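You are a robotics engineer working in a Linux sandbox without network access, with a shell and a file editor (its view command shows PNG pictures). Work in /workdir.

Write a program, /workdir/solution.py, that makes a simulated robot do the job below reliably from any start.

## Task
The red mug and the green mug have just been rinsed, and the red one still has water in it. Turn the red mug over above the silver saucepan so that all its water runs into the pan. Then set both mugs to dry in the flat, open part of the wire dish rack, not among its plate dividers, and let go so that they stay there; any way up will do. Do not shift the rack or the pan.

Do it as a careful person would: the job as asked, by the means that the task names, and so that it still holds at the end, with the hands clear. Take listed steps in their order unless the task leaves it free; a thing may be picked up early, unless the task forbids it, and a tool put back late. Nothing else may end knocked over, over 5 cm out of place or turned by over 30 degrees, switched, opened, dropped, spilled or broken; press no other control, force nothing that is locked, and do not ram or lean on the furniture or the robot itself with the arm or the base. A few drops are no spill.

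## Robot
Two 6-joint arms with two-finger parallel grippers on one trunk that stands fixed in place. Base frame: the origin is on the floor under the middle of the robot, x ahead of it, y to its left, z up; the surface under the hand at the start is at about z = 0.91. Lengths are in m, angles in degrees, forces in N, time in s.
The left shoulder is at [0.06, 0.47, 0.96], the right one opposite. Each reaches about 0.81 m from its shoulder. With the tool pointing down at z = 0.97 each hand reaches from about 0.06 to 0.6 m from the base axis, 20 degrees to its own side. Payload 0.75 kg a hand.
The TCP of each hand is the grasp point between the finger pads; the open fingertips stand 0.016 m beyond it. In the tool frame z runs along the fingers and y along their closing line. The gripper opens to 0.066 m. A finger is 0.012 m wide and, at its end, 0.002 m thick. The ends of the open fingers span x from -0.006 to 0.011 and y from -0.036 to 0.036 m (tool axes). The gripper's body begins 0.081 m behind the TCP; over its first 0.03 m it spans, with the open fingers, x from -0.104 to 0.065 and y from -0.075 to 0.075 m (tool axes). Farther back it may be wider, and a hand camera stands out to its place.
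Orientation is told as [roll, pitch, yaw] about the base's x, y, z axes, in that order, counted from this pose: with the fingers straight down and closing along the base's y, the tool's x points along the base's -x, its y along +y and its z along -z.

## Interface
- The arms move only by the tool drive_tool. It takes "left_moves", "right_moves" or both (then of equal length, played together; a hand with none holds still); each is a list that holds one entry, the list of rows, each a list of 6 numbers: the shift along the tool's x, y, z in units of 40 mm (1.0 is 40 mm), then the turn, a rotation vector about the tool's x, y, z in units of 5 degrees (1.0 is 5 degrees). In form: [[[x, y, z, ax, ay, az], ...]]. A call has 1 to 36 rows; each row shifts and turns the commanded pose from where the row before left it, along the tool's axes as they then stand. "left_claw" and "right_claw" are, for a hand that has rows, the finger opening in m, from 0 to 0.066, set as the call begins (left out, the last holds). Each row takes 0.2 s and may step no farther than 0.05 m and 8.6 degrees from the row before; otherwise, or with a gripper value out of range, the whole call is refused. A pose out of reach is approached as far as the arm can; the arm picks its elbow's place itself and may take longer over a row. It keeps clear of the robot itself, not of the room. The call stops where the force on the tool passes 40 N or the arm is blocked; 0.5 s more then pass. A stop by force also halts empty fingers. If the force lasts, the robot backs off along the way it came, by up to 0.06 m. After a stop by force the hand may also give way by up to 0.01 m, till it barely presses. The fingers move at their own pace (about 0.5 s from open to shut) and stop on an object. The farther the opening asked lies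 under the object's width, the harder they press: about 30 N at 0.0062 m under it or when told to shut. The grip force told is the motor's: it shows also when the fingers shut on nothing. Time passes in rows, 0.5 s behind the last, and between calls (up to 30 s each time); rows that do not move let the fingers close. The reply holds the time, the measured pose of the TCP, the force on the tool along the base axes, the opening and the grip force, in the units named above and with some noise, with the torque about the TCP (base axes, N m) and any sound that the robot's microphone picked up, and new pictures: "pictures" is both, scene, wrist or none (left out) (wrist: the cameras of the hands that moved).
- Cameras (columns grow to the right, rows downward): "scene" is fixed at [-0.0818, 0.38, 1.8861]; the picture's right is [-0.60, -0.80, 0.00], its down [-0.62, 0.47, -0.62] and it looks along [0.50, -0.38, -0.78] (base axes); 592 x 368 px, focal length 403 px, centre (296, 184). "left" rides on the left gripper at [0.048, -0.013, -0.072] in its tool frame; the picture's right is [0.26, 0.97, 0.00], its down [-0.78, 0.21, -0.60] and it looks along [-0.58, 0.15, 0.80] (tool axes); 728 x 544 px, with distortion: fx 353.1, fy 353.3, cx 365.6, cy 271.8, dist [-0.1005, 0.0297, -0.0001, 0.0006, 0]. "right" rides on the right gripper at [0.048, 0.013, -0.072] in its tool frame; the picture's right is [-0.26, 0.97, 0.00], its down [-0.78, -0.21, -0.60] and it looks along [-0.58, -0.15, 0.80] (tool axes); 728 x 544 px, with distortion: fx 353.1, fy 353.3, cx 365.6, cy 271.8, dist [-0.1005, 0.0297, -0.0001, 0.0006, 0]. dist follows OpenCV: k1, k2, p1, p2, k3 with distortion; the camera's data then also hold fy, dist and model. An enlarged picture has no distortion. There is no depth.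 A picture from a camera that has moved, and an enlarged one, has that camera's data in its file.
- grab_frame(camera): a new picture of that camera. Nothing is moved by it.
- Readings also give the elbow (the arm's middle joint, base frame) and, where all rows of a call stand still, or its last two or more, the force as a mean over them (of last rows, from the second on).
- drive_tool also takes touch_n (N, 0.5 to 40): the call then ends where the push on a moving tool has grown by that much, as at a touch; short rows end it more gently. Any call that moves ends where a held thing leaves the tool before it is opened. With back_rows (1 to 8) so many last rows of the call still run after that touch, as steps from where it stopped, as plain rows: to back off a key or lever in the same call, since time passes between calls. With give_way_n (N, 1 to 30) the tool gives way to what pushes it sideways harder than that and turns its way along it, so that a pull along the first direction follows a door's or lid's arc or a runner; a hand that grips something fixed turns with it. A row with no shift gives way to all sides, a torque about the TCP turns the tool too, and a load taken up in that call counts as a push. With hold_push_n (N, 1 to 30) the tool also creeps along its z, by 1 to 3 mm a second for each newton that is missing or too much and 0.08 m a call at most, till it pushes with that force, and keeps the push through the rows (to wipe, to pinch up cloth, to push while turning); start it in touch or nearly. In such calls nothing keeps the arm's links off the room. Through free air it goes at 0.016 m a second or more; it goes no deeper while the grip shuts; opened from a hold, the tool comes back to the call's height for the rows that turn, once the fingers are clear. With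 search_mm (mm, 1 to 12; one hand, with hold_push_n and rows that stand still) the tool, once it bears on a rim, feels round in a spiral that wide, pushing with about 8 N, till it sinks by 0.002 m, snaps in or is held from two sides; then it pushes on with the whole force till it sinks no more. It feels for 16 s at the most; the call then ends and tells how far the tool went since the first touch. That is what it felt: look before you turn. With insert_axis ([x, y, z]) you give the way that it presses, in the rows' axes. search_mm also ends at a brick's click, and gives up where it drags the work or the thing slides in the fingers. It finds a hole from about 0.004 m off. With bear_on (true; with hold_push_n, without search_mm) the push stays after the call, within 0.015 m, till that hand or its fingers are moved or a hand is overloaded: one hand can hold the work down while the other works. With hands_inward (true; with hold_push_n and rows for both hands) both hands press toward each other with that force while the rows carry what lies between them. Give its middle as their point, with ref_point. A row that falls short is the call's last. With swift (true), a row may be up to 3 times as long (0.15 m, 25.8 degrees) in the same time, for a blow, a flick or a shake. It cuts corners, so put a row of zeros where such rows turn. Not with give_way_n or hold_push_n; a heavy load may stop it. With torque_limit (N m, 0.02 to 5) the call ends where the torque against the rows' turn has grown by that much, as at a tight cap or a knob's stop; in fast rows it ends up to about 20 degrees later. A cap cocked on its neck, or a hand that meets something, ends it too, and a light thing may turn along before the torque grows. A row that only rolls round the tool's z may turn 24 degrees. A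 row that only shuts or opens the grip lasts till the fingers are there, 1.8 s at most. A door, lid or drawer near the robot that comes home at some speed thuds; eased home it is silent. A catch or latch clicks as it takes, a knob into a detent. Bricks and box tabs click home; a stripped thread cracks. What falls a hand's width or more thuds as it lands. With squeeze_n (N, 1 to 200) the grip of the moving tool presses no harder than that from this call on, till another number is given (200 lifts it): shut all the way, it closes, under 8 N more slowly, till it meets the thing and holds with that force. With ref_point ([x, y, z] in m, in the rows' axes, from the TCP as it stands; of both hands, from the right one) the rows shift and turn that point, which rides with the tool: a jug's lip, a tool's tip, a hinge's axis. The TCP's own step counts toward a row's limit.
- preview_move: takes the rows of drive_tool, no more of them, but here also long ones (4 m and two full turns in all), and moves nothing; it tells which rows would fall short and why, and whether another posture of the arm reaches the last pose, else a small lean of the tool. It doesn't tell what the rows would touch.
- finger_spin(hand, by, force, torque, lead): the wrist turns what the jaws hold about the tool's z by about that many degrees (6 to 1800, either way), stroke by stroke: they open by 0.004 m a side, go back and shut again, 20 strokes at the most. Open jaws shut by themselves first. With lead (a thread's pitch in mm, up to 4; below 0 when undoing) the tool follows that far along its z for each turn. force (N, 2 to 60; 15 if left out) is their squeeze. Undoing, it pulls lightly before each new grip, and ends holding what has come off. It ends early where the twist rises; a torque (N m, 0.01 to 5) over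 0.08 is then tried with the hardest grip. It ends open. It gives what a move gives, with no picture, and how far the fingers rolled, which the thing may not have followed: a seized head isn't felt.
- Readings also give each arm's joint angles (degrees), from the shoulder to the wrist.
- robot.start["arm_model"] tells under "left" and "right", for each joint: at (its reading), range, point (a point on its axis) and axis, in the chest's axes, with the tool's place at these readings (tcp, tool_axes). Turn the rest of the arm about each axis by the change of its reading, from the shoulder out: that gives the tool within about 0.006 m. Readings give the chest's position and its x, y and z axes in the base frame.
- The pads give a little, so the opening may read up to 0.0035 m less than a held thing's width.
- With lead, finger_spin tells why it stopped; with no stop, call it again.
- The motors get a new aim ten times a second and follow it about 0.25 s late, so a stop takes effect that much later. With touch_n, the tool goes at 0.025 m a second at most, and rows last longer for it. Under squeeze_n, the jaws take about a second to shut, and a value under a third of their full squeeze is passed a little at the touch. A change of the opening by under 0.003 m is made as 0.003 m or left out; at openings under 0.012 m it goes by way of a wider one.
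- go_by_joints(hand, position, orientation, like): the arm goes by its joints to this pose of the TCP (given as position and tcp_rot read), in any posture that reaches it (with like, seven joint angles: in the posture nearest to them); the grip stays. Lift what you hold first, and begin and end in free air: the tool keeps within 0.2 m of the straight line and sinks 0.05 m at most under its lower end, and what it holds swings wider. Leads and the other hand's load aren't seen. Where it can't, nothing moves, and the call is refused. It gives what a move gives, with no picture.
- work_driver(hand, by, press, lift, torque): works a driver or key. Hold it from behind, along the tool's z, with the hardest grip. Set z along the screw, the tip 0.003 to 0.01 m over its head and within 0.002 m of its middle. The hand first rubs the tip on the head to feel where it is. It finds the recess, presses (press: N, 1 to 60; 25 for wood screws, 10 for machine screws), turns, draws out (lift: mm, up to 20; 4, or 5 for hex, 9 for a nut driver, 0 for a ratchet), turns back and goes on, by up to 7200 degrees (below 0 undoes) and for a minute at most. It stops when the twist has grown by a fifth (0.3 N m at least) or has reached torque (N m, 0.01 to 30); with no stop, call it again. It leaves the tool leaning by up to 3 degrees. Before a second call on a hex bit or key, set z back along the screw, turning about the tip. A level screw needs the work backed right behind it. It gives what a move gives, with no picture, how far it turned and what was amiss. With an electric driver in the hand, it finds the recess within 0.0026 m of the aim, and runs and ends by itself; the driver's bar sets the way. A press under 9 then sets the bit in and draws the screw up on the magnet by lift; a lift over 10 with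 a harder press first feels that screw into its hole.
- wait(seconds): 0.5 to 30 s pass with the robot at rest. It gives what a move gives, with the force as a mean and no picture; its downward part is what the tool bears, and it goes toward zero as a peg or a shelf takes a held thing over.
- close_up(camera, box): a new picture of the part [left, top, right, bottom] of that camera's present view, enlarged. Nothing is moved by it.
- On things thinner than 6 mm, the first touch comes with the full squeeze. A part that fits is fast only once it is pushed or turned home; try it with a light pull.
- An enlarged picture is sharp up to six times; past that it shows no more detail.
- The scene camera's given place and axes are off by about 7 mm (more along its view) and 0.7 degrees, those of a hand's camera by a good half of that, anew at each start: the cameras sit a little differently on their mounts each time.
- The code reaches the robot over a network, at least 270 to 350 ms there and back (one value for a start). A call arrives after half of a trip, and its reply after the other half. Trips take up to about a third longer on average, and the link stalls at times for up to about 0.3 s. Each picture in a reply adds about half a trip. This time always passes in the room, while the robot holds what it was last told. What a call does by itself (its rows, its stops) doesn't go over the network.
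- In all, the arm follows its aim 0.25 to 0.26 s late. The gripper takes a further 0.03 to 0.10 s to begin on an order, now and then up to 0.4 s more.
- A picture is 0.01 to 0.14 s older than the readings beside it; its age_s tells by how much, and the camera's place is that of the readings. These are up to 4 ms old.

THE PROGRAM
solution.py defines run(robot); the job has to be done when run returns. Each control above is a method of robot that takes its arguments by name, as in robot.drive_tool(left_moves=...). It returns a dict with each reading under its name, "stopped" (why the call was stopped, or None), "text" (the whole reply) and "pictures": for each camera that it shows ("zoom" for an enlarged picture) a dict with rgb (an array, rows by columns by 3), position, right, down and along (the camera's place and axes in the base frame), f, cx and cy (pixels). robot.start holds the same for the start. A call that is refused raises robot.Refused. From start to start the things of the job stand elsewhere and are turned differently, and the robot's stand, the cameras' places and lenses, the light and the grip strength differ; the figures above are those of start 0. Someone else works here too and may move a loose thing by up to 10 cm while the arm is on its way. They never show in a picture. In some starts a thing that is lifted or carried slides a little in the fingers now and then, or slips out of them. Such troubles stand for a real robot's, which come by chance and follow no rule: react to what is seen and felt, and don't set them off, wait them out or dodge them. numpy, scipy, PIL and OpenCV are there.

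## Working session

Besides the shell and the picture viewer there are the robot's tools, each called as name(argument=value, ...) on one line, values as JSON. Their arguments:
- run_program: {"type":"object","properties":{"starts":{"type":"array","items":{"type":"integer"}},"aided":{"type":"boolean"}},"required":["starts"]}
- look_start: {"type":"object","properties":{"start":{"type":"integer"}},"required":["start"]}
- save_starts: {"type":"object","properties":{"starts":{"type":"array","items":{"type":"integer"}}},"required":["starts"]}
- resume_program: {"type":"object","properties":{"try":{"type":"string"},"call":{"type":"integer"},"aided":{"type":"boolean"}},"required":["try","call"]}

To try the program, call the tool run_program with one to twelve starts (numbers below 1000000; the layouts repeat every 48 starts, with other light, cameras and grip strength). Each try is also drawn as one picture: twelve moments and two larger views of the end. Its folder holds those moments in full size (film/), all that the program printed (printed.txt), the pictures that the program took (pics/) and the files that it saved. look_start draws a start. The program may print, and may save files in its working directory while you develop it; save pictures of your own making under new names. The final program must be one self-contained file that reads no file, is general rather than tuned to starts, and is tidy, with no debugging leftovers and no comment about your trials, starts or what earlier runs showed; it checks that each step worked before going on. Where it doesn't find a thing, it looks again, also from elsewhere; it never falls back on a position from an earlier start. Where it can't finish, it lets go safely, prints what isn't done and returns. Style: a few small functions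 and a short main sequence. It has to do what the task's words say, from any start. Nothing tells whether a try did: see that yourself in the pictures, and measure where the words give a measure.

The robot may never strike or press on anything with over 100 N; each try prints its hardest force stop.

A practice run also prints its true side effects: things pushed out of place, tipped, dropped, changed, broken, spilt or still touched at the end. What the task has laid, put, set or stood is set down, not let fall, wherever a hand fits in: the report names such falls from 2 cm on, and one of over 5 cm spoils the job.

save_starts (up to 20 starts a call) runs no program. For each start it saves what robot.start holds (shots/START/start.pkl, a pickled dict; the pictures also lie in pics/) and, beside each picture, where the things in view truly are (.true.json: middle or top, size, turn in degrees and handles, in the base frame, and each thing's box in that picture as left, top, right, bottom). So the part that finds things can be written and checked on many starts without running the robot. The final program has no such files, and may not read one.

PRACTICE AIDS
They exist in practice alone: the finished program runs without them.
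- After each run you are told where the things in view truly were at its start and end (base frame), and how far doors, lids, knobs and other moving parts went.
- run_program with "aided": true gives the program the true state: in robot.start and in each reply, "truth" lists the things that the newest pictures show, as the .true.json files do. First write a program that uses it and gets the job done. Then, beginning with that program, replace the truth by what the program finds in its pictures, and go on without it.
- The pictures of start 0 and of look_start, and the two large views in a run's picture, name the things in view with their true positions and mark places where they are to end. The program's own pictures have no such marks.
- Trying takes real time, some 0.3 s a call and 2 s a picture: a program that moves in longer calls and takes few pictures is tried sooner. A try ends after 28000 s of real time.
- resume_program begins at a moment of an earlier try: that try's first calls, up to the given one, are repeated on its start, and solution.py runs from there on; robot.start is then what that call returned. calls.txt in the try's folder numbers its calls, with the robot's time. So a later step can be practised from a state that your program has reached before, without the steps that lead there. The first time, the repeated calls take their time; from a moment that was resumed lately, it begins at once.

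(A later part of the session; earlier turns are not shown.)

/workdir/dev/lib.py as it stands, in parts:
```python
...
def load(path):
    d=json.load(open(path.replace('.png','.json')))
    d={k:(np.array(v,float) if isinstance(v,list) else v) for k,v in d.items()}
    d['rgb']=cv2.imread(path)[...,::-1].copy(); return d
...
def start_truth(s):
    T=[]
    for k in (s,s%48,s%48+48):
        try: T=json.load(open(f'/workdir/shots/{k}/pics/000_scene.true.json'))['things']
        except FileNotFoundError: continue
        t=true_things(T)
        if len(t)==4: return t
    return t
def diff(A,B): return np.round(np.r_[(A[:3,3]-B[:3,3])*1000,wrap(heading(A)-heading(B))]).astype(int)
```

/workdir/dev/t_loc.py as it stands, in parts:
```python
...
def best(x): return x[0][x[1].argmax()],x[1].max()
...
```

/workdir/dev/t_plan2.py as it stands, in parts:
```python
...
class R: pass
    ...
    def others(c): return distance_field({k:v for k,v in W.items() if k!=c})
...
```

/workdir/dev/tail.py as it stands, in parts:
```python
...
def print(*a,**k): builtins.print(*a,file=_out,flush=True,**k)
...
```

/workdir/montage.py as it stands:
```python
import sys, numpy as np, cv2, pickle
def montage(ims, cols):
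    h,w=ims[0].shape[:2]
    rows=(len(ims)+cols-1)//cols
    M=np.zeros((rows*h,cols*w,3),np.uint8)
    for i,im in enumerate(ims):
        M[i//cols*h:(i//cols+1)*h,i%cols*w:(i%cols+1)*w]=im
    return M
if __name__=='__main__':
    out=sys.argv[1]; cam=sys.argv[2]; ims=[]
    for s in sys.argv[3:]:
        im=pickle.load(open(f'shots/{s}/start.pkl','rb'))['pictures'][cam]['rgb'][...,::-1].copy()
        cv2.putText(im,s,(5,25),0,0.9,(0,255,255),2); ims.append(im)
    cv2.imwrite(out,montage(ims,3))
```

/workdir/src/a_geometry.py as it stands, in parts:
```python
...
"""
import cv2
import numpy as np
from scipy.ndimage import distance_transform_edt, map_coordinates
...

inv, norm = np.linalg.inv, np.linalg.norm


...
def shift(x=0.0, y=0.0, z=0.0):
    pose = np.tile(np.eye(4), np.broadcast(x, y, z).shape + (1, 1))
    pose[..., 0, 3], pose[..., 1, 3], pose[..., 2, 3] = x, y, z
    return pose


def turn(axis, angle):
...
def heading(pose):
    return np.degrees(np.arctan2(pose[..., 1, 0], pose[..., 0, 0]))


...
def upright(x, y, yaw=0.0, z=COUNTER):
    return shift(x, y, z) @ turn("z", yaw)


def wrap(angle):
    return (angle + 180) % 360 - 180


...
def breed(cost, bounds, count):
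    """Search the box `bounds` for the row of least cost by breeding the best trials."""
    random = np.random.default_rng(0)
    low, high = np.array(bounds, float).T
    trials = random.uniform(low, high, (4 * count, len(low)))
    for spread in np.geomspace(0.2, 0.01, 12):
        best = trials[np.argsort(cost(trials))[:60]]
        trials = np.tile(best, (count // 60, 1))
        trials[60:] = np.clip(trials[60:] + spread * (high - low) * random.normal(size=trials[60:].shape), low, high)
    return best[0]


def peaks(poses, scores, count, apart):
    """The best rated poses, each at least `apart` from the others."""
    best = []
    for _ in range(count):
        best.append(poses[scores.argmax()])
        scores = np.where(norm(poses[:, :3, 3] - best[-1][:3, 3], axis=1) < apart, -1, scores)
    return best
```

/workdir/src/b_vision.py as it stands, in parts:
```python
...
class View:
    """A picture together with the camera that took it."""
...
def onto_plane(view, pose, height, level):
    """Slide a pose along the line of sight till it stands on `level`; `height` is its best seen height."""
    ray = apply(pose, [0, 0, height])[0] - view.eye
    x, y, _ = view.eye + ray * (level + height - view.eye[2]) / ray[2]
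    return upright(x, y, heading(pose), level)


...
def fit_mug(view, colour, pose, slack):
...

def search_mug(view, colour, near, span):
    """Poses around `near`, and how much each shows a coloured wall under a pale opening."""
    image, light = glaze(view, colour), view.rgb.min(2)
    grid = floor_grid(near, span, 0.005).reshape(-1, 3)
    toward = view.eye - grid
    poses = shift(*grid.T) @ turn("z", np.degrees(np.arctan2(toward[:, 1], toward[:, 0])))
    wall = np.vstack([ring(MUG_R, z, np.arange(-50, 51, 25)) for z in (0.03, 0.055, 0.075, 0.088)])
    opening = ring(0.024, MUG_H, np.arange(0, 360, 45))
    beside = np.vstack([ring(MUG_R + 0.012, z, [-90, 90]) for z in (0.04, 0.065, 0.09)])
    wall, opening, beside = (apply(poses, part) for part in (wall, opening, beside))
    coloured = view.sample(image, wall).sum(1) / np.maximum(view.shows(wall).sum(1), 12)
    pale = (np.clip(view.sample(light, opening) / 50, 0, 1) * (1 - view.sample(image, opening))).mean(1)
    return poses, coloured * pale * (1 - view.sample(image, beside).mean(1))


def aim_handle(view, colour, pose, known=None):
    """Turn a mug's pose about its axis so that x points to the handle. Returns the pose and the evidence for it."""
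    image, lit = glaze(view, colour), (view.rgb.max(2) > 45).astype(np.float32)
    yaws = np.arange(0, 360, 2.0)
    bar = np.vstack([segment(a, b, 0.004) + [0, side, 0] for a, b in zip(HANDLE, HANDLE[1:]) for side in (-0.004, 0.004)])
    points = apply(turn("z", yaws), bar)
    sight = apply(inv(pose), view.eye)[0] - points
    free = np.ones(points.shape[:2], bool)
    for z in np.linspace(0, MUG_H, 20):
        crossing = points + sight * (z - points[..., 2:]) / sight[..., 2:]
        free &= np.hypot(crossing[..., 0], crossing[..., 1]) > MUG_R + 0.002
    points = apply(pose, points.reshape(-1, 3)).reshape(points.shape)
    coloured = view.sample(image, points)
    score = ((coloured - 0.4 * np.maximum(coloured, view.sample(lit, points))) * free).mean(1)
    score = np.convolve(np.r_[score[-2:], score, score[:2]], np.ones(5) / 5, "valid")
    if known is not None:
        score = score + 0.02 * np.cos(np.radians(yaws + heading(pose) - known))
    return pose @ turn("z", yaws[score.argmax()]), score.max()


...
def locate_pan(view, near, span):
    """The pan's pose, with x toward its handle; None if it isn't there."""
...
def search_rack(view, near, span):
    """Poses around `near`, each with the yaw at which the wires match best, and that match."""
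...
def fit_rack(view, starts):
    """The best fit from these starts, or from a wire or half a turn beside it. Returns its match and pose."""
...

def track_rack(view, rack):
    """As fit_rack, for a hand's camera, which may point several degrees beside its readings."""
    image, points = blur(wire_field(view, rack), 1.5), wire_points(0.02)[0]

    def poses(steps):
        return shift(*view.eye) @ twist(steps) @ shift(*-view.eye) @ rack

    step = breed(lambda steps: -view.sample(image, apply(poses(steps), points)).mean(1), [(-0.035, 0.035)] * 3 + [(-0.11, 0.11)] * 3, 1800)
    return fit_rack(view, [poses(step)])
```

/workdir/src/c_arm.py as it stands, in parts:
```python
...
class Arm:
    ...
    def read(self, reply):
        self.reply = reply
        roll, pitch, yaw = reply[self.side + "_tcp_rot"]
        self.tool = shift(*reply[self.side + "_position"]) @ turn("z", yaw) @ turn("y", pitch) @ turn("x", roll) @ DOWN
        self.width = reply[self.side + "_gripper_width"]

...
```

```bash
cd /workdir && cat src/e_job.py dev/tail.py dev/lib.py
```

```text
# ---------------------------------------------------------------- handling the mugs

OPEN, RELEASED = 0.042, 0.03


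class Unfinished(Exception):
    pass


def without(places, name):
    return {other: pose for other, pose in places.items() if other != name}


def holds(arm):
    return arm.width > 0.0015


def inspect_mug(arm, colour, places):
    arm.swing(plan_look(arm, apply(places[colour], [0, 0, 0.06])[0], 0.27), claw=OPEN)
    view = arm.look()
    pose, score = search_mug(view, colour, np.r_[places[colour][:2, 3], COUNTER], 0.14)
    pose, matched, total = fit_mug(view, colour, pose, [0.02, 0.02, 0.02, 3, 3, 0.01])
    pose, evidence = aim_handle(view, colour, onto_plane(view, pose, MUG_H, COUNTER))
    print("inspect", colour, "%.2f" % score, matched, total, pose[:2, 3], heading(pose).round(), "%.2f" % evidence)
    return pose


def reach_into(arm, colour, mug, grasp, back):
    """Bring the open fingers astride the rim, steering by the hand's camera. Returns the mug's pose."""
    arm.swing(way_up(arm, mug, back)[-1] @ grasp, claw=OPEN)
    for stage, slack in enumerate(([0.02, 0.02, 0.02, 3, 3, 0.01], [0.008, 0.008, 0.008, 2, 2, 0.01])):
        arm.follow([way_in(mug, grasp)[stage]])
        arm.settle(0.005)
        view = arm.look()
        if stage == 0:
            mug = search_mug(view, colour, mug[:3, 3], 0.04)[0] @ turn("z", heading(mug))
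        old = mug
        mug, matched, total = fit_mug(view, colour, mug, slack)
        print("  stage", stage, matched, total, rel(old, mug), mug[:3, 3], "%.1f" % tilt(mug))
    arm.follow(way_in(mug, grasp)[2:], metres=0.012)
    arm.settle()
    print("  at", d6(arm.goal, arm.tool))
    return mug


def in_hand(arm, colour, grasp, tag):
    view = arm.look()
    mug, matched, total = fit_mug(view, colour, arm.tool @ inv(grasp), [0.006, 0.006, 0.006, 6, 6, 0.01])
    print("  hand", tag, matched, total, rel(arm.tool @ inv(grasp), mug), "w", arm.width, "lag", d6(arm.goal, arm.tool), arm.bias.round(1), TRUTH(mug))
    return inv(mug) @ arm.tool


def pick_up(arm, colour, places, purpose):
    places[colour] = inspect_mug(arm, colour, places)
    plan = plan_grasp(arm, places[colour], distance_field(without(places, colour)), purpose)
    print("plan", DEBUG["least"].round(1), DEBUG["best"].round(2))
    if plan is None:
        return None
    grasp, back = plan
    mug = reach_into(arm, colour, places[colour], grasp, back)
    in_hand(arm, colour, grasp, "open")
    arm.follow([arm.goal] * 4, claw=0.0)
    in_hand(arm, colour, grasp, "shut")
    arm.follow(way_up(arm, mug, back)[1:] @ grasp, metres=0.015)
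    arm.settle(0.005)
    in_hand(arm, colour, grasp, "up")
    return grasp


def carry(arm, mug, grasp):
    return arm.swing(mug @ grasp, level=grasp[2, :3])


def put_down(arm, colour, grasp, places, putting):
    plan = plan_use(grasp, distance_field(without(places, colour)), putting)
    print("put", DEBUG["least"].round(1), DEBUG["best"].round(2))
    if plan is None:
        return False
    path = putting.path(grasp, *plan)
    carry(arm, path[-1], grasp)
    arm.settle(0.005)
    in_hand(arm, colour, grasp, "hover")
    arm.follow(path[-2:0:-1] @ grasp, metres=0.015)
    arm.settle(0.004)
    sag = arm.bias
    for depth in np.arange(-0.015, 0.06, 0.006):
        before = arm.tool[2, 3]
        arm.bias = sag * np.clip(1 - (depth + 0.009) / 0.024, 0, 1)
        arm.follow([shift(z=-min(depth, max(0, depth - 0.015))) @ path[0] @ grasp], metres=0.004)
        print("   down %.3f" % depth, ((arm.tool - path[0] @ grasp)[:3, 3] * 1000).round(1), ((arm.tool - arm.aim)[:3, 3] * 1000).round(1), arm.reply[arm.side + "_wrist_force"])
        if before - arm.tool[2, 3] < 0.0015 and arm.tool[2, 3] > arm.aim[2, 3] + 0.004:
            break
    in_hand(arm, colour, grasp, "down")
    arm.follow([arm.goal] * 3, claw=RELEASED)
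    in_hand(arm, colour, grasp, "open")
    arm.follow(path[1:] @ grasp, metres=0.02)
    places[colour] = upright(*path[0][:2, 3], heading(path[0]), putting.frame[2, 3])
    print("  placed", places[colour][:3, 3], heading(places[colour]).round())
    return True


def pour(arm, grasp, places):
    pouring = Pouring(arm, places["pan"])
    plan = plan_use(grasp, None, pouring)
    print("pour", DEBUG["least"].round(1), DEBUG["best"].round(2))
    path = pouring.path(grasp, *plan, steps=59)
    carry(arm, path[0], grasp)
    arm.settle(0.005)
    for first, last in ((1, 22), (22, 28), (28, 42), (42, 59)):
        arm.follow(path[first:last] @ grasp)
        in_hand(arm, "red", grasp, "tilt %.0f" % tilt(path[last - 1]))
    arm.robot.wait(seconds=2)
    arm.follow(path[::-2] @ grasp)
    in_hand(arm, "red", grasp, "back")


def rack_zone(arm, rack):
    flat = rack @ shift(0, RACK_FLAT, RACK_FLOOR)
    toward = np.sign(apply(inv(flat), arm.shoulder)[0, 0])
    return Putting(arm, flat, 0.15, 0.03, lambda x, y: -2 * toward * x)


def run(robot):
    left, right = Arm(robot, "left"), Arm(robot, "right")
    places = PLACES(robot)
    SURVEY(robot, left, right, places)
    grasp = pick_up(right, "red", places, Pouring(right, places["pan"]))
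    pour(right, grasp, places)
    todo = ["green"]
    if not put_down(right, "red", grasp, places, rack_zone(right, places["rack"])):
        todo.append("red")
        middle = upright(*(places["red"][:2, 3] + places["green"][:2, 3]) / 2)
        put_down(right, "red", grasp, places, Putting(right, middle, 0.03, 0.15, lambda x, y: -2 * y))
    right.swing(right.aside)
    for colour in todo:
        grasp = pick_up(left, colour, places, rack_zone(left, places["rack"]))
        put_down(left, colour, grasp, places, rack_zone(left, places["rack"]))
    left.swing(plan_look(left, apply(places["rack"], [0, RACK_FLAT, 0.05])[0], 0.33))
    left.look()
    left.swing(left.aside)
    robot.close_up(camera="scene", box=BOX(places["rack"], 0.25, 0.06))


import pickle,builtins
_out=open('out.txt','w')
def print(*a,**k): builtins.print(*a,file=_out,flush=True,**k)
np.set_printoptions(suppress=True,linewidth=200,precision=3)
def d6(A,B):
    s=untwist(inv(A)@B); return np.r_[s[:3]*1000,np.degrees(s[3:])].round(1)
def rel(A,B):
    a,b=A@shift(z=MUG_H),B@shift(z=MUG_H); D=inv(a)@b
    return np.r_[D[:3,3]*1000,np.degrees(D[:2,2])].round(1)
def true_things(T):
    out={}
    mugs=sorted([o for o in T if o['name']=='mug' and o['centre'][1]>-0.4],key=lambda o:o['centre'][1])
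    for c,o in zip(('red','green'),mugs): out[c]=upright(*o['centre'][:2],o['yaw'])@shift(-0.019)
    for o in T:
        if o['name']=='saucepan': out['pan']=upright(*o['centre'][:2],o['yaw'])@shift(-0.0825)
        if o['name']=='dish rack' and 'top' in o: out['rack']=upright(*o['top'][:2],o['yaw'])@shift(0,0.083)
    return out
LOG=[]
class Proxy:
    def __init__(s,r): s.r=r; s.start=r.start; s.Refused=r.Refused; LOG.append(('start',{},r.start))
    def __getattr__(s,n):
        def call(**k):
            r=getattr(s.r,n)(**k); LOG.append((n,k,r))
            if 'sound' in r['text'] or 'heard' in r['text']: print('SOUND',r['t'],[l for l in r['text'].split('\n') if 'sound' in l or 'heard' in l])
            return r
        return call
def TRUTH(mug):
    T=LOG[-1][2].get('truth') or []
    return [(o['centre'],o['yaw'],o['tilt']) for o in T if o['name']=='mug' and norm(np.array(o['centre'])-apply(mug,[0,0,0.047])[0])<0.07]
def PLACES(robot):
    a=Arm(robot,'left'); 
    return true_things(robot.start['truth'])
def SURVEY(robot,left,right,places):
    left.swing(left.aside); right.swing(right.aside)
    r=robot.grab_frame(camera='scene'); places.update(true_things(r['truth']))
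    for n,h in (('red',0.08),('green',0.08),('pan',0.16),('rack',0.25)): robot.close_up(camera='scene',box=BOX(places[n],h,0.06))
    for arm in (left,right):
        arm.swing(plan_look(arm,apply(places['rack'],[0,RACK_FLAT/2,0.05])[0],0.36),claw=0.066); arm.look()
        if arm is left: arm.swing(arm.aside)
    right.swing(plan_look(right,apply(places['pan'],[0,0,0.1])[0],0.28)); right.look()
def BOX(T,half,z):
    v=View(LOG[0][2]['pictures']['scene']); c=T[:3,3]+[0,0,z]; u=v.project(c); h=half*v.scale(c)
    return [int(max(0,u[0]-h)),int(max(0,u[1]-h)),int(min(592,u[0]+h)),int(min(368,u[1]+h))]
_run=run
def run(robot):
    try: globals().get('experiment',_run)(Proxy(robot))
    finally: pickle.dump(LOG,open('log.pkl','wb'))
import glob,sys,pickle,json,time
sys.path.insert(0,'/workdir')
from montage import montage
for _f in sorted(glob.glob('/workdir/src/*.py')): exec(compile(open(_f).read(),_f,'exec'))
np.set_printoptions(suppress=True,linewidth=200,precision=3)
def load(path):
    d=json.load(open(path.replace('.png','.json')))
    d={k:(np.array(v,float) if isinstance(v,list) else v) for k,v in d.items()}
    d['rgb']=cv2.imread(path)[...,::-1].copy(); return d
def canvas(v,k=1): return cv2.resize(v.rgb[...,::-1].astype(np.uint8),None,fx=k,fy=k,interpolation=cv2.INTER_CUBIC)
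def dots(im,v,P,col=(0,255,255),k=1,r=1):
    for u in (v.project(P)+0.5)*k-0.5:
        if (np.abs(u)<5000).all(): cv2.circle(im,tuple((u*16).astype(int)),int(16*r),col,-1,cv2.LINE_AA,4)
def draw_mug(im,v,T,k=1,col=(0,255,255)):
    dots(im,v,apply(T,mug_outline(apply(inv(T),v.eye)[0])[0]),col,k,0.7); dots(im,v,apply(T,HANDLE),(255,255,0),k,1.5)
def true_things(T):
    out={}
    mugs=sorted([o for o in T if o['name']=='mug' and o['centre'][1]>-0.4],key=lambda o:o['centre'][1])
    for c,o in zip(('red','green'),mugs): out[c]=upright(*o['centre'][:2],o['yaw'])@shift(-0.019)
    for o in T:
        if o['name']=='saucepan': out['pan']=upright(*o['centre'][:2],o['yaw'])@shift(-0.0825)
        if o['name']=='dish rack' and 'top' in o: out['rack']=upright(*o['top'][:2],o['yaw'])@shift(0,0.083)
    return out
def start_truth(s):
    T=[]
    for k in (s,s%48,s%48+48):
        try: T=json.load(open(f'/workdir/shots/{k}/pics/000_scene.true.json'))['things']
        except FileNotFoundError: continue
        t=true_things(T)
        if len(t)==4: return t
    return t
def diff(A,B): return np.round(np.r_[(A[:3,3]-B[:3,3])*1000,wrap(heading(A)-heading(B))]).astype(int)
```

```bash
cd /workdir && ls runs && ls runs/012_start12 && cat runs/012_start12/out.txt && cat dev/t_loc.py dev/t_neg.py dev/t_plan.py dev/l_calls.py dev/t_rk3.py montage.py
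```

```text
004_start0
005_start11
006_start10
006_start14
006_start17
006_start18
006_start19
006_start2
006_start27
006_start31
006_start4
006_start46
006_start6
006_start9
007_start12
008_start12
009_start0
009_start14
009_start18
009_start2
009_start27
009_start35
009_start4
009_start40
009_start44
009_start45
009_start8
009_start9
010_start14
011_start14
012_start12
012_start16
012_start26
012_start29
012_start6
013_start40
014_start40
calls.txt
film
film.png
log.pkl
out.txt
pics
printed.txt
solution.py
inspect green 0.69 148 213 [0.374 0.179] -4.0 0.08
  stage 0 167 214 [-1.6 -0.3  1.5 -3.7  2.8] [0.384 0.174 0.912] 4.6
  stage 1 91 214 [ 2.8 -0.9 -1.   0.1  0.5] [0.386 0.172 0.911] 4.9
  at [ 1.2  0.4 -0.8 -0.  -0.1 -0.1]
LIFT green 0 0 h 0.041 w 0.0059 fwd,toward fingers -3.0 14.0 tilt 0 z 0.957
inspect green 0.62 135 214 [0.381 0.188] -6.0 0.10
  stage 0 168 213 [-2.3 -0.5  1.3 -4.5  2.3] [0.391 0.183 0.912] 5.0
  stage 1 121 214 [ 2.8 -0.3 -2.1  2.6 -0.4] [0.389 0.184 0.91 ] 2.7
  at [1.  0.2 1.6 0.1 0.4 0.1]
LIFT green 0 0 h 0.059 w 0.0066 fwd,toward fingers -9.0 95.0 tilt 89 z 0.946
inspect red 0.89 101 214 [ 0.377 -0.195] -176.0 0.42
  stage 0 125 213 [-1.1 -3.   7.6 -0.9 -1.1] [ 0.377 -0.199  0.918] 1.4
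  stage 1 126 214 [-0.6 -0.2 -0.7 -0.2  0.1] [ 0.377 -0.199  0.917] 1.5
  at [-0.2  1.   0.5  0.6 -0.6 -0.1]
LIFT red 0 0 h 0.044 w 0.0082 fwd,toward fingers 7.0 37.0 tilt 0 z 0.957
inspect red 0.82 98 214 [ 0.395 -0.159] -172.0 0.37
  stage 0 137 214 [ 3.5 -3.7  8.  -1.  -1. ] [ 0.394 -0.163  0.918] 1.4
  stage 1 136 214 [-0.7  0.1 -0.7 -0.1  0.2] [ 0.395 -0.163  0.917] 1.3
  at [-0.6  1.   0.4  0.2 -0.2  0.1]
LIFT red 0 0 h 0.058 w 0.0094 fwd,toward fingers 9.0 42.0 tilt 0 z 0.957
inspect red 0.85 102 214 [ 0.416 -0.122] -170.0 0.39
  stage 0 175 213 [ 2.8 -2.6  8.5  1.3 -0.6] [ 0.415 -0.125  0.919] 1.4
  stage 1 126 214 [-0.7 -0.2 -0.9 -0.4  0.3] [ 0.415 -0.125  0.918] 0.9
  at [ 0.1 -0.5  0.8 -0.1 -0.5  0.1]
LIFT red 0 0 h 0.077 w 0.0074 fwd,toward fingers -18.0 119.0 tilt 89 z 0.941
exec(open('/workdir/dev/lib.py').read())
D=pickle.load(open('dev/survey.pkl','rb'))
rng=np.random.default_rng(1)
def best(x): return x[0][x[1].argmax()],x[1].max()
for s,d in D.items():
    tr=d['truth']; o=[]
    for key,v in(('zoom',View(d['zooms'][2])),('hand',View(d['rpan']))):
        P,S=search_pan(v,tr['pan'],0.14); T,sc=best((P,S)); second=S[norm(P[:,:2,3]-T[:2,3],axis=1)>0.03].max()
        o.append(f"pan {key} {sc:.2f} ({second:.2f}) {diff(aim_pan_handle(v,T),tr['pan'])[[0,1,3]]}")
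    for i,c in enumerate(('red','green')):
        v=View(d['zooms'][i]); T,sc=best(search_mug(v,c,tr[c],0.1)); T,m,n=fit_mug(v,c,T,[0.02,0.02,0.02,2,2,0.01]); T,ev=aim_handle(v,c,T)
        o.append(f"{c} {sc:.2f} {m}/{n} {diff(onto_plane(v,T,MUG_H,COUNTER),tr[c])[[0,1,3]]}")
    v=View(d['zooms'][3]); t=time.time(); m,T=fit_rack(v,peaks(*search_rack(v,tr['rack']@shift(0.04,0.03),0.1),3,0.012)); T=onto_plane(v,T,0.05,COUNTER)
    o.append(f"rack {m:.2f} {diff(T,tr['rack'])[[0,1,3]]} {time.time()-t:.1f}s")
    for key in('lrack','rrack'):
        t=time.time(); m,G=track_rack(View(d[key]),T); o.append(f"{m:.2f} {diff(G,tr['rack'])[[0,1,3]]} {time.time()-t:.1f}s")
    print(s,*o,sep=' | ')
exec(open('/workdir/dev/lib.py').read())
D=pickle.load(open('dev/survey.pkl','rb'))
for s,d in D.items():
    tr=d['truth']; o=[]
    for c in('red','green'):
        for key,v in(('z',View(d['zooms'][3])),('h',View(d['lrack']))):
            P,S=search_mug(v,c,upright(0.7,0.2),0.35); S[norm(P[:,:2,3]-tr[c][:2,3],axis=1)<0.12]=0
            T=P[S.argmax()]; T2,m,n=fit_mug(v,c,T,[0.02,0.02,0.02,3,3,0.01]); o.append(f'{c[0]}{key} {S.max():.2f} {m}/{n}')
    o.append('||')
    if d['zend'] is not None:
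      for t in d['tend']:
        if t['name']=='mug' and t['centre'][2]>0.97 and t['centre'][1]>-0.3:
            P0=upright(*t['centre'][:2],t['yaw'],COUNTER+RACK_FLOOR)@shift(-0.019)
            for key in('zend','lend'):
                v=View(d[key]); r=[]
                for c in('red','green'):
                    P,S=search_mug(v,c,P0,0.05); T,m,n=fit_mug(v,c,P[S.argmax()],[0.02,0.02,0.02,3,3,0.01]); r.append((S.max(),c,m,n,T))
                sc,c,m,n,T=max(r,key=lambda x:x[0]); T,_=aim_handle(v,c,onto_plane(v,T,MUG_H,P0[2,3])); o.append(f'{c[0]}{key[0]} {sc:.2f} {m}/{n} {diff(T,P0)[[0,1,3]]}')
    print(s,*o,sep=' | ')
exec(open('/workdir/dev/lib.py').read())
np.set_printoptions(precision=2)
class R: pass
for s in map(int,sys.argv[1:]):
    r=R(); r.start=pickle.load(open(f'shots/{s}/start.pkl','rb')); L,Rt=Arm(r,'left'),Arm(r,'right')
    W=start_truth(s)
    if 'rack' not in W: continue
    def others(c): return distance_field({k:v for k,v in W.items() if k!=c})
    t=time.time(); f=others('red'); t1=time.time()
    p=plan_grasp(Rt,W['red'],f,Pouring(Rt,W['pan'])); print(s,'pour',p is not None,DEBUG['least'],DEBUG['best'],'%.2f'%DEBUG['cost'],'t %.1f %.1f'%(t1-t,time.time()-t1))
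    flat=W['rack']@shift(0,RACK_FLAT,RACK_FLOOR)
    for c in ('green','red'):
        P=Putting(L,flat,0.15,0.035,lambda x,y:0*x)
        t=time.time(); p=plan_grasp(L,W[c],others(c),P); print('  ',c,p is not None,DEBUG['least'],DEBUG['best'],'%.2f'%DEBUG['cost'],'t %.1f'%(time.time()-t))
        if p is not None: W[c]=P.path(p[0],*DEBUG['best'][4:])[0]
exec(open('/workdir/dev/lib.py').read())
L=pickle.load(open(sys.argv[1]+'/log.pkl','rb'))
for i,(n,k,r) in enumerate(L):
    kk={a:(len(b[0]) if a.endswith('moves') else b) for a,b in k.items()}
    print(i,n,kk,r.get('t'),list(r.get('pictures',{})),r.get('stopped'))
exec(open('/workdir/dev/lib.py').read()); exec(open('dev/rk.py').read())
D=pickle.load(open('dev/survey.pkl','rb'))
rng=np.random.default_rng(1)
for s,d in D.items():
    tr=d['truth']['rack']; o=[]
    for key,side in(('lrack','left'),('rrack','right')):
        t=time.time()
        h=View(d[key]); mount=Arm(type('R',(),dict(start=d['start'])),side).mount; tcp=(h.pose@inv(mount))[:3,3]
        C=search_racks(h,tr[:3,3]+[*rng.normal(size=2)*0.02,0],0.1,np.arange(0,360,2),6)
        fits=best_rack(h,C,[0.02,0.02,0.02,3,3,3]); G=fits[0][1]
        loc=apply(inv(G),tcp)[0]; Hy=shift(*tcp)@turn('z',heading(tr))@shift(*-loc)
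        o.append(f"{side[0]} c {diff(C[0],tr)[[0,1,3]]} {np.round([f[0] for f in fits[:2]],2)} hyb {diff(Hy,tr)[:3]} {time.time()-t:.1f}")
    print(s,*o)
import sys, numpy as np, cv2, pickle
def montage(ims, cols):
    h,w=ims[0].shape[:2]
    rows=(len(ims)+cols-1)//cols
    M=np.zeros((rows*h,cols*w,3),np.uint8)
    for i,im in enumerate(ims):
        M[i//cols*h:(i//cols+1)*h,i%cols*w:(i%cols+1)*w]=im
    return M
if __name__=='__main__':
    out=sys.argv[1]; cam=sys.argv[2]; ims=[]
    for s in sys.argv[3:]:
        im=pickle.load(open(f'shots/{s}/start.pkl','rb'))['pictures'][cam]['rgb'][...,::-1].copy()
        cv2.putText(im,s,(5,25),0,0.9,(0,255,255),2); ims.append(im)
    cv2.imwrite(out,montage(ims,3))
```

View /workdir/start0/pics/000_scene.png

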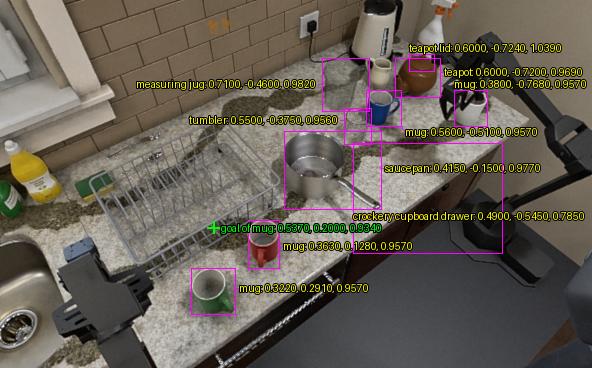

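```bash
cd /workdir && cat > dev/l_lay.py <<'E'
exec(open('/workdir/dev/lib.py').read())
for s in range(48):
    W=start_truth(s)
    print(s,*[f"{k} {W[k][0,3]:.2f} {W[k][1,3]:.2f} {heading(W[k]):.0f}" for k in ('red','green','pan','rack') if k in W],sep=' | ')
E
python dev/l_lay.py; cat runs/009_start44/out.txt | cut -c1-200; cat runs/009_start44/printed.txt | tail -20; python -c "
import pickle
L=pickle.load(open('runs/009_start44/log.pkl','rb'))
print(L[20][2]['text']); print(L[20][2].keys()); print(L[-1][2]['t'])
"
```

```text
0 | red 0.38 0.12 138 | green 0.34 0.29 -169 | pan 0.50 -0.15 -179 | rack 0.62 0.20 -90
1 | red 0.36 -0.03 -171 | green 0.38 0.13 128 | pan 0.59 -0.25 -178 | rack 0.64 0.08 -91
2 | red 0.44 0.01 171 | green 0.42 0.18 -134 | pan 0.65 -0.26 16 | rack 0.72 0.15 -90
3 | red 0.30 -0.02 17 | green 0.37 0.27 -173 | pan 0.54 -0.26 -178 | rack 0.62 0.06 -84
4 | red 0.36 0.01 33 | green 0.41 0.29 101 | pan 0.61 -0.17 1 | rack 0.65 0.28 87
5 | red 0.31 -0.05 44 | green 0.38 0.13 -173 | pan 0.57 -0.15 8 | rack 0.62 0.20 -90
6 | red 0.39 -0.11 17 | green 0.45 0.25 153 | pan 0.60 -0.27 -14 | rack 0.70 0.14 -87
7 | red 0.37 0.00 -113 | green 0.44 0.13 83 | pan 0.53 -0.21 -4 | rack 0.67 0.15 -90
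8 | red 0.37 0.07 -104 | green 0.40 0.25 121 | pan 0.66 -0.17 -5 | rack 0.66 0.19 95
9 | red 0.40 0.01 -166 | green 0.40 0.30 79 | pan 0.46 -0.22 -2 | rack 0.67 0.20 -90
10 | red 0.51 0.03 12 | green 0.55 0.17 4 | pan 0.68 -0.16 -9 | rack 0.82 0.20 -90
11 | red 0.37 -0.08 -118 | green 0.38 0.08 -151 | pan 0.67 -0.25 6 | rack 0.64 0.11 -83
12 | red 0.38 -0.20 -177 | green 0.38 0.17 -1 | pan 0.57 -0.30 0 | rack 0.67 0.05 -90
13 | red 0.34 0.00 88 | green 0.39 0.23 -93 | pan 0.61 -0.28 13 | rack 0.63 0.12 94
14 | red 0.37 -0.03 -36 | green 0.33 0.20 -17 | pan 0.54 -0.25 173 | rack 0.67 0.20 85
15 | red 0.35 -0.12 -91 | green 0.28 0.24 99 | pan 0.50 -0.32 7 | rack 0.60 0.14 98
16 | red 0.37 -0.08 -22 | green 0.44 0.22 -155 | pan 0.57 -0.25 0 | rack 0.68 0.10 -91
17 | red 0.36 -0.12 -136 | green 0.41 0.23 64 | pan 0.56 -0.22 2 | rack 0.67 0.15 -90
18 | red 0.39 0.06 -46 | green 0.33 0.29 -60 | pan 0.60 -0.16 -7 | rack 0.66 0.23 89
19 | red 0.35 0.00 -102 | green 0.34 0.23 43 | pan 0.53 -0.31 6 | rack 0.62 0.10 -90
20 | red 0.32 0.00 4 | green 0.28 0.29 -60 | pan 0.56 -0.21 -176 | rack 0.60 0.20 82
21 | red 0.41 -0.03 136 | green 0.41 0.13 -166 | pan 0.65 -0.24 -172 | rack 0.67 0.15 -90
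22 | red 0.38 0.01 -60 | green 0.44 0.28 -117 | pan 0.57 -0.26 -6 | rack 0.73 0.20 -89
23 | red 0.35 0.01 -175 | green 0.28 0.25 30 | pan 0.52 -0.15 0 | rack 0.62 0.27 -91
24 | red 0.37 -0.03 81 | green 0.37 0.19 -154 | pan 0.54 -0.25 15 | rack 0.62 0.15 -90
25 | red 0.36 0.01 -151 | green 0.36 0.23 110 | pan 0.51 -0.19 175 | rack 0.67 0.19 -94
26 | red 0.42 -0.11 -172 | green 0.37 0.26 -61 | pan 0.63 -0.25 1 | rack 0.67 0.15 -90
27 | red 0.30 0.02 16 | green 0.37 0.19 -69 | pan 0.56 -0.19 -1 | rack 0.63 0.18 -92
28 | red 0.45 -0.11 -63 | green 0.37 0.15 80 | pan 0.62 -0.25 0 | rack 0.73 0.11 -93
29 | red 0.38 -0.12 -24 | green 0.42 0.18 118 | pan 0.67 -0.24 -22 | rack 0.72 0.10 -90
30 | red 0.28 -0.12 98 | green 0.32 0.23 -57 | pan 0.59 -0.26 -3 | rack 0.62 0.15 -90
31 | red 0.32 0.14 -122 | green 0.38 0.30 -134 | pan 0.53 -0.19 163 | rack 0.62 0.20 -90
32 | red 0.32 0.03 65 | green 0.38 0.28 77 | pan 0.49 -0.23 174 | rack 0.62 0.15 -90
33 | red 0.28 -0.04 -12 | green 0.31 0.29 179 | pan 0.52 -0.15 0 | rack 0.62 0.20 -90
34 | red 0.30 -0.10 126 | green 0.38 0.21 -106 | pan 0.52 -0.22 13 | rack 0.62 0.15 -90
35 | red 0.42 -0.07 95 | green 0.38 0.24 -29 | pan 0.61 -0.27 13 | rack 0.66 0.15 92
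36 | red 0.37 0.06 -96 | green 0.36 0.20 82 | pan 0.55 -0.21 159 | rack 0.60 0.22 92
37 | red 0.36 -0.10 161 | green 0.38 0.22 157 | pan 0.64 -0.31 168 | rack 0.62 0.09 -93
38 | red 0.49 0.04 -110 | green 0.47 0.26 -112 | pan 0.64 -0.24 -175 | rack 0.77 0.15 -90
39 | red 0.37 -0.14 -83 | green 0.34 0.00 103 | pan 0.57 -0.25 0 | rack 0.67 0.10 -90
40 | red 0.32 -0.06 -47 | green 0.33 0.14 -143 | pan 0.43 -0.28 -11 | rack 0.63 0.07 -87
41 | red 0.32 0.07 19 | green 0.32 0.21 96 | pan 0.56 -0.21 10 | rack 0.60 0.21 88
42 | red 0.35 0.07 -139 | green 0.31 0.19 177 | pan 0.49 -0.16 3 | rack 0.62 0.20 -90
43 | red 0.32 0.10 -12 | green 0.35 0.27 -48 | pan 0.60 -0.19 6 | rack 0.67 0.17 97
44 | red 0.36 -0.11 134 | green 0.37 0.20 -72 | pan 0.58 -0.22 7 | rack 0.66 0.17 88
45 | red 0.40 0.03 171 | green 0.37 0.19 37 | pan 0.71 -0.29 179 | rack 0.67 0.05 -90
46 | red 0.44 -0.08 -158 | green 0.38 0.25 91 | pan 0.71 -0.26 177 | rack 0.72 0.10 -90
47 | red 0.36 -0.13 -37 | green 0.32 0.27 14 | pan 0.60 -0.21 -4 | rack 0.68 0.21 -93
plan [ 1.   1.1  1.   2.7  1.3  2.6  0.9  5.  13.3] [-89.93  -0.91  35.     0.05   0.04   0.01 -14.61   0.06  11.99  18.65]
  stage 0 93 187 [-7.   2.7  5.9 -0.8 -0.5] [0.345 0.098 0.916] 1.0
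  stage 1 67 184 [-0.   1.4  0.1  0.2 -0.2] [0.345 0.096 0.916] 1.0
  at [-0.4  0.4 -1.  -0.4 -0.1  0.2]
  hand open 58 192 [ 1.6  2.  -2.3  0.4 -0.8] w 0.0423 lag [-0.4  0.4 -1.  -0.4 -0.1  0.2] [ 0.1 -1.2 -1.  -0.8 -0.3  0.4] [([0.328, 0.091, 0.957], -177.0, 0)]
  hand shut 53 194 [ 3.9  3.9 -1.6  0.7 -1.8] w 0.0052 lag [-0.5  0.2 -0.8 -0.3 -0.1  0. ] [ 0.1 -1.2 -1.  -0.8 -0.3  0.4] [([0.326, 0.09, 0.958], 178.0, 2)]
  hand up 51 193 [ 3.5  3.4 -2.   1.6 -1. ] w 0.0052 lag [ 2.1  1.1  2.   0.1 -0.1 -0.2] [ 0.2 -2.  -2.3 -1.3 -0.1  0.2] [([0.292, 0.131, 1.104], 178.0, 1)]
put [1.2 1.3 1.  2.8] [  0.04   0.01 -10.29   0.03  12.    19.51]
  hand hover 67 194 [ 2.8  4.5 -1.8  0.3 -1.5] w 0.0052 lag [-3.2  0.3 -3.  -0.2 -0.5 -0.2] [ 0.3 -0.7 -0.6 -0.1 -0.8  0.2] [([0.705, 0.208, 1.13], -74.0, 21)]
   down -0.015 [ 1.1  1.1 13.4] [ -1.1  -2.1 -11.8] [-28.5, 11.2, -10.7]
   down -0.009 [1.3 1.5 3.9] [ -1.   -1.7 -15.3] [13.9, -7.3, 2.9]
   down -0.003 [ 1.5 -1.   0.2] [ -0.3  -3.4 -10.4] [26.7, -12.9, 12.1]
   down 0.003 [ 0.7 -2.7 -0.7] [-0.5 -4.3 -5.8] [21.2, -10.8, 9.9]
   down 0.009 [ 0.9 -2.7 -0.6] [ 0.3 -3.5 -3.2] [-8.7, 3.1, -1.6]
   down 0.015 [ 0.6 -2.7 -0.8] [ 0.6 -2.7 -0.8] [24.8, -11.6, 14.4]
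   down 0.021 [-0.2 -2.7 -1.2] [-0.2 -2.7  4.8] [13.7, -8.2, 14.0]
  hand down 68 195 [ 3.8  4.1  0.8  3.7 -3.3] w 0.0052 lag [-4.3 -2.2 -2.5  0.3 -0.2  0.5] [ 0. -0. -0. -0. -0.  0.] [([0.738, 0.195, 0.989], -73.0, 12)]
  hand open 62 192 [21.1  6.3 -5.   8.3  4.6] w 0.0302 lag [-4.  -0.5 -0.9 -0.3 -0.5  0.7] [ 0. -0. -0. -0. -0.  0.] [([0.733, 0.181, 0.983], -96.0, 3)]
  placed [0.738 0.212 0.934] -74.0
................................................................................................................................................................................................................................................................................................................................................................................................................................................................................................................................................................................................................................................................................................................................................................................................................................................................................................................................................................................................................................................................................................................................................................................................................................................
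t: 60.4
left_position: [0.1005, 0.7089, 1.1544]
left_tcp_rot: [-0.6, 1.5, 79.9]
left_wrist_force: [-0.1, 4.3, 1.1]
left_torque: [0.07, -0.01, -0.03]
left_gripper_width: 0.0661
left_gripper_force: 0.0
left_joint angles: [-80.9, -18.4, 0.0, 90.9, 0.7, 109.1, -0.9]
left_elbow: [0.054, 0.4321, 1.2629]
right_position: [0.3516, -0.1504, 1.1524]
right_tcp_rot: [-1.0, -29.1, -12.8]
right_wrist_force: [-7.5, -15.0, -9.6]
right_torque: [-0.2, 0.34, -0.07]
right_gripper_width: 0.042
right_gripper_force: 0.0
right_joint angles: [60.2, 9.6, 0.0, 64.7, -28.2, 96.7, 67.6]
right_elbow: [0.1142, -0.376, 1.2457]
right joints allow a turn about the tool's z of: [100.0, -240.0]
chest position: [0.0001, -0.0001, 0.9599]
chest axes: [[1.0, 0.0, 0.0], [0.0, 1.0, 0.0], [0.0, 0.0, 1.0]]
dict_keys(['stopped', 'text', 't', 'left_position', 'left_tcp_rot', 'left_wrist_force', 'left_torque', 'left_gripper_width', 'left_gripper_force', 'left_joint angles', 'left_elbow', 'right_position', 'right_tcp_rot', 'right_wrist_force', 'right_torque', 'right_gripper_width', 'right_gripper_force', 'right_joint angles', 'right_elbow', "right joints allow a turn about the tool's z of", 'chest position', 'chest axes', 'truth', 'pictures'])cat: runs/009_start44/out.txt: No such file or directory
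Traceback (most recent call last):
  File "<string>", line 4, in <module>
    print(L[20][2]['text']); print(L[20][2].keys()); print(L[-1][2]['t'])
                                                           ~~~~~~~~^^^^^
KeyError: 't'
```

```bash
cd /workdir && python - <<'E'
import re
p='src/a_geometry.py'; s=open(p).read()
s=s.replace('''import cv2
import numpy as np''','''from functools import partial

import cv2
import numpy as np''')
s=s.replace('''inv, norm = np.linalg.inv, np.linalg.norm
''','''inv, norm, random = np.linalg.inv, np.linalg.norm, np.random.default_rng(0)
''')
s=s.replace('''    random = np.random.default_rng(0)
    low, high''','''    low, high''')
s=s.replace('''def wrap(angle):''','''def apart(a, b):
    """The distance between two places, seen from above."""
    return norm((a - b)[..., :2, 3], axis=-1)


def wrap(angle):''')
s=s.replace('''def peaks(poses, scores, count, apart):
    """The best rated poses, each at least `apart` from the others."""''','''def peaks(poses, scores, count, spacing):
    """The best rated poses, each at least `spacing` from the others."""''')
s=s.replace('''np.where(norm(poses[:, :3, 3] - best[-1][:3, 3], axis=1) < apart, -1, scores)''','''np.where(apart(poses, best[-1]) < spacing, -1, scores)''')
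open(p,'w').write(s)

p='src/b_vision.py'; s=open(p).read()
s=s.replace('def search_mug(view, colour, near, span):','def search_mug(view, near, span, colour):')
s=s.replace('''def aim_handle(view, colour, pose, known=None):
    """Turn a mug's pose about its axis so that x points to the handle. Returns the pose and the evidence for it."""''','''def aim_handle(view, colour, pose, known):
    """Turn a mug's pose about its axis so that x points to the handle; in doubt, toward the heading `known`."""''')
s=s.replace('''    if known is not None:
        score = score + 0.02 * np.cos(np.radians(yaws + heading(pose) - known))
    return pose @ turn("z", yaws[score.argmax()]), score.max()
''','''    return pose @ turn("z", yaws[np.argmax(score + 0.02 * np.cos(np.radians(yaws + heading(pose) - known)))])


def locate_mug(view, near, span, colour):
    """The mug's pose, with x toward its handle; None if it isn't there."""
    poses, scores = search_mug(view, near, span, colour)
    pose, matched, total = fit_mug(view, colour, poses[scores.argmax()], [0.02, 0.02, 0.02, 3, 3, 0.01])
    return aim_handle(view, colour, pose, heading(near)) if scores.max() > 0.35 and matched > max(20, total / 4) else None


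def track_mug(view, colour, starts):
    """The best close fit from these starts; None if the mug isn't there."""
    fits = [fit_mug(view, colour, start, [0.007, 0.007, 0.007, 4, 4, 0.01]) for start in starts]
    pose, matched, _ = max(fits, key=lambda fit: fit[1])
    return pose if matched > 20 else None
''')
s=s.replace('''def track_rack(view, rack):
    """As fit_rack, for a hand's camera, which may point several degrees beside its readings."""''','''def locate_rack(view, near, span):
    """The rack's pose; None if it isn't there."""
    match, pose = fit_rack(view, [near] + peaks(*search_rack(view, near, span), 3, 0.012))
    return pose if match > 0.55 else None


def track_rack(view, rack):
    """Where a hand's camera, which may point several degrees beside its readings, sees the rack; None if nowhere."""''')
s=s.replace('''    return fit_rack(view, [poses(step)])
''','''    match, pose = fit_rack(view, [poses(step)])
    return pose if match > 0.42 else None
''')
open(p,'w').write(s)
E
cat > dev/t_hand.py <<'E'
exec(open('/workdir/dev/lib.py').read())
H=pickle.load(open('dev/hand.pkl','rb'))
print(type(H),len(H)); h=H[0] if isinstance(H,list) else next(iter(H.values()))
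print({k:type(v) for k,v in h.items()} if isinstance(h,dict) else [type(x) for x in h])
E
python dev/t_hand.py; cat dev/m2.py; grep -il "water\|ml" runs/009_*/printed.txt runs/006_*/printed.txt | head; python - <<'E'
import pickle
L=pickle.load(open('/workdir/runs/009_start44/log.pkl','rb'))
print([t for t in L[0][2]['truth'] if t['name'] in('mug','saucepan')][:3])
for n,k,r in L:
    if n=='close_up': print(k,r['pictures']['zoom']['rgb'].shape,r['pictures']['zoom']['f'])
E
```

```text
<class 'dict'> 12
[<class 'dict'>, <class 'dict'>, <class 'dict'>, <class 'dict'>, <class 'dict'>, <class 'dict'>, <class 'dict'>, <class 'dict'>, <class 'dict'>, <class 'dict'>, <class 'dict'>, <class 'dict'>, <class 'dict'>, <class 'dict'>, <class 'dict'>, <class 'dict'>, <class 'dict'>, <class 'dict'>, <class 'dict'>, <class 'dict'>, <class 'dict'>, <class 'dict'>, <class 'dict'>, <class 'dict'>, <class 'dict'>, <class 'dict'>, <class 'dict'>, <class 'dict'>, <class 'dict'>, <class 'dict'>, <class 'dict'>, <class 'dict'>]
exec(open('/workdir/dev/lib.py').read())
S=[0,2,4,8,9,14,18,27,35,40,44,45]
H={}
ims=[]
for s in S:
    L=pickle.load(open(f'runs/009_start{s}/log.pkl','rb'))
    fr=[(i,k,r) for i,(n,k,r) in enumerate(L) if n in('grab_frame','close_up')][8:]
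    tags=[l.split()[:2] for l in open(f'runs/009_start{s}/printed.txt') if l.startswith(('inspect','  stage','  hand'))]
    out=[];col=None
    for t,(i,k,r) in zip(tags,fr):
        if t[0]=='inspect': col=t[1]
        j=max(x for x in range(i) if L[x][0] in('drive_tool','wait'))
        out.append(dict(tag=t[0] if t[0]=='inspect' else t[0]+t[1],colour=col,call=i,side=k['camera'],pic=r['pictures'][k['camera']],truth=r.get('truth'),reply={a:b for a,b in L[j][2].items() if a not in('pictures','truth')}))
    H[s]=out
    for o in out:
        if o['tag']=='handhover' and (o['side']=='left' or any(t['name']=='dish rack' for t in o['truth']) and False):
            im=cv2.resize(o['pic']['rgb'][...,::-1],(388,290),interpolation=cv2.INTER_AREA).copy(); cv2.putText(im,f"{s} {o['side'][0]}",(5,25),0,0.9,(0,255,255),2); ims.append(im)
pickle.dump(H,open('dev/hand.pkl','wb'))
print(len(ims))
cv2.imwrite('v/a.png',montage(ims[:20],5))
[{'name': 'mug', 'centre': [0.351, -0.101, 0.957], 'size': [0.116, 0.078, 0.095], 'yaw': 134.0, 'tilt': 0, 'foot_top_z': [0.91, 1.005], 'handles': [[0.314, -0.063, 0.965]]}, {'name': 'saucepan', 'centre': [0.664, -0.207, 0.977], 'size': [0.345, 0.18, 0.133], 'yaw': 7.0, 'tilt': 0, 'foot_top_z': [0.91, 1.043], 'handles': [[0.773, -0.194, 1.026]]}, {'name': 'mug', 'centre': [0.38, 0.184, 0.957], 'size': [0.116, 0.078, 0.095], 'yaw': -72.0, 'tilt': 0, 'foot_top_z': [0.91, 1.005], 'handles': [[0.397, 0.133, 0.965]]}]
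{'camera': 'scene', 'box': [238, 154, 296, 212]} (368, 592, 3) 2441.8
{'camera': 'scene', 'box': [309, 105, 359, 155]} (368, 592, 3) 2832.5
{'camera': 'scene', 'box': [242, 179, 377, 314]} (368, 592, 3) 1049.1
{'camera': 'scene', 'box': [330, 87, 498, 256]} (368, 592, 3) 838.0
{'camera': 'scene', 'box': [330, 87, 498, 256]} (368, 592, 3) 838.0
```

```bash
cd /workdir && cat > dev/t_hand.py <<'E'
exec(open('/workdir/dev/lib.py').read())
H=pickle.load(open('dev/hand.pkl','rb'))
for s,out in H.items():
    o=[]
    for h in out:
        if h['tag']!='stage0': continue
        v=View(h['pic']); c=h['colour']
        tcp=np.array(h['reply'][h['side']+'_position'])
        t=min([t for t in h['truth'] if t['name']=='mug'],key=lambda t:norm(np.array(t['centre'])-tcp))
        T=upright(*t['centre'][:2],t['yaw'])@shift(-0.019)
        r=[]
        for wrong in (0,120):
            P=locate_mug(v,T@shift(0.02,0.01)@turn('z',wrong),0.12,c)
            r.append(None if P is None else diff(P@shift(z=MUG_H),T@shift(z=MUG_H)).tolist())
        o.append(f"{c} {r[0]} {r[1] and r[1][3]}")
    print(s,*o,sep=' | ')
D=pickle.load(open('dev/survey.pkl','rb'))
for s,d in D.items():
    tr=d['truth']; o=[]
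    for i,c in enumerate(('red','green')):
        v=View(d['zooms'][i]); P=locate_mug(v,upright(*tr[c][:2,3]),0.05,c); o.append(f"{c} {P is not None and diff(onto_plane(v,P,MUG_H,COUNTER),tr[c])[[0,1,3]]}")
        v=View(d['zooms'][3]); P=locate_mug(v,upright(*tr[c][:2,3]),0.05,c); o.append(f"{P is not None and diff(onto_plane(v,P,MUG_H,COUNTER),tr[c])[[0,1,3]]}")
    v=View(d['zooms'][2]); P=locate_pan(v,tr['pan'],0.1); o.append(f"pan {P is not None and diff(onto_plane(v,P,PAN_H,COUNTER),tr['pan'])[[0,1,3]]}")
    v=View(d['zooms'][3]); P=locate_rack(v,upright(*tr['rack'][:2,3]),0.05); o.append(f"rack {P is not None and diff(onto_plane(v,P,0.05,COUNTER),tr['rack'])[[0,1,3]]}")
    print(s,*o,sep=' | ')
E
python dev/t_hand.py
```

```text
0 | red [1, -1, 7, 2] 2 | green [-3, -3, 8, 3] 3 | red [-5, 1, 10, 16] 16
2 | red None None | green [-2, 0, 5, 2] 2 | red None None
4 | red None None | green [-1, 4, 0, -5] 179 | red [2, -7, 1, -4] -4
8 | red [-3, -1, 7, 0] 128 | green [-2, 4, 2, 1] -177 | red [-1, 3, 1, 6] 60
9 | red [-9, -5, 6, 1] 41 | green None None | red [3, 0, 5, -1] -1
14 | red None None | green [-6, 0, 2, 0] 140 | red None None
18 | red [0, -12, 3, -2] -2 | green [-2, -1, 7, 1] 147 | red [-3, 0, 7, 0] 138
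27 | red [-4, 2, 7, 5] 5 | green [4, 11, 6, 2] 2
35 | red [-2, -1, 3, 0] 0 | green [-4, 3, -1, -4] 136 | red [-1, 5, 4, 1] 1
40 | red [0, -7, 9, -3] -3 | green [-7, 3, 6, 0] 0
44 | red [-8, -9, -1, -1] 55 | green [-1, 2, 4, 0] 154 | red [-1, 6, 6, -5] -5
45 | red None None | green [17, 3, 9, -4] -4
0 | red [23  3  0] | [22  5  0] | green [22  4  1] | False | pan [28  4  1] | rack [30  5  0]
2 | red [ 8 -1  2] | [ 8 -2  2] | green [ 7 -1  3] | [ 7 -2  5] | pan [ 4  4 -2] | rack [7 2 0]
4 | red [ 14 -11   1] | False | green [ 15 -11   0] | [ 15 -11   0] | pan [ 16 -16   0] | rack [ 19 -16   0]
8 | red [ 6  1 -2] | [ 6  1 -2] | green [ 4  2 -1] | [ 4  2 -1] | pan [4 4 2] | rack [3 2 1]
9 | red [-5 -6 -1] | [-5 -5  1] | green [ -1 -10   1] | [ -1 -10   1] | pan [-8 -8  2] | rack [ -7 -10   0]
14 | red [ 8 13  6] | [ 9 11  6] | green [ 5 22 -1] | [ 6 19  3] | pan [12  4  0] | rack False
18 | red [22 -5  1] | [20 -3  1] | green [19 -2  2] | [17  0  2] | pan [  28   -8 -136] | rack [27 -3  0]
27 | red [  4 -13   1] | [  4 -11   1] | green [  3 -12   0] | [  3 -11   0] | pan [  8 -16   1] | rack [  2 -10   0]
35 | red [-10 -10   0] | [-10 -10   0] | green [-8 -6  2] | [-7 -4  0] | pan [ -8 -16   0] | rack [-4 -8  0]
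40 | red [13  4 -3] | [13  2 -3] | green [11  8  2] | [10  6  2] | pan [16  8 -3] | rack [19 11  0]
44 | red [-11   0  -2] | False | green [-11   3  37] | [-11   0  37] | pan [-8  0 -2] | rack [-11   4   0]
45 | red [ 3  0 -1] | [ 3  2 -1] | green [ 3 -1  0] | False | pan [ 4  0 -3] | rack [2 3 0]
```

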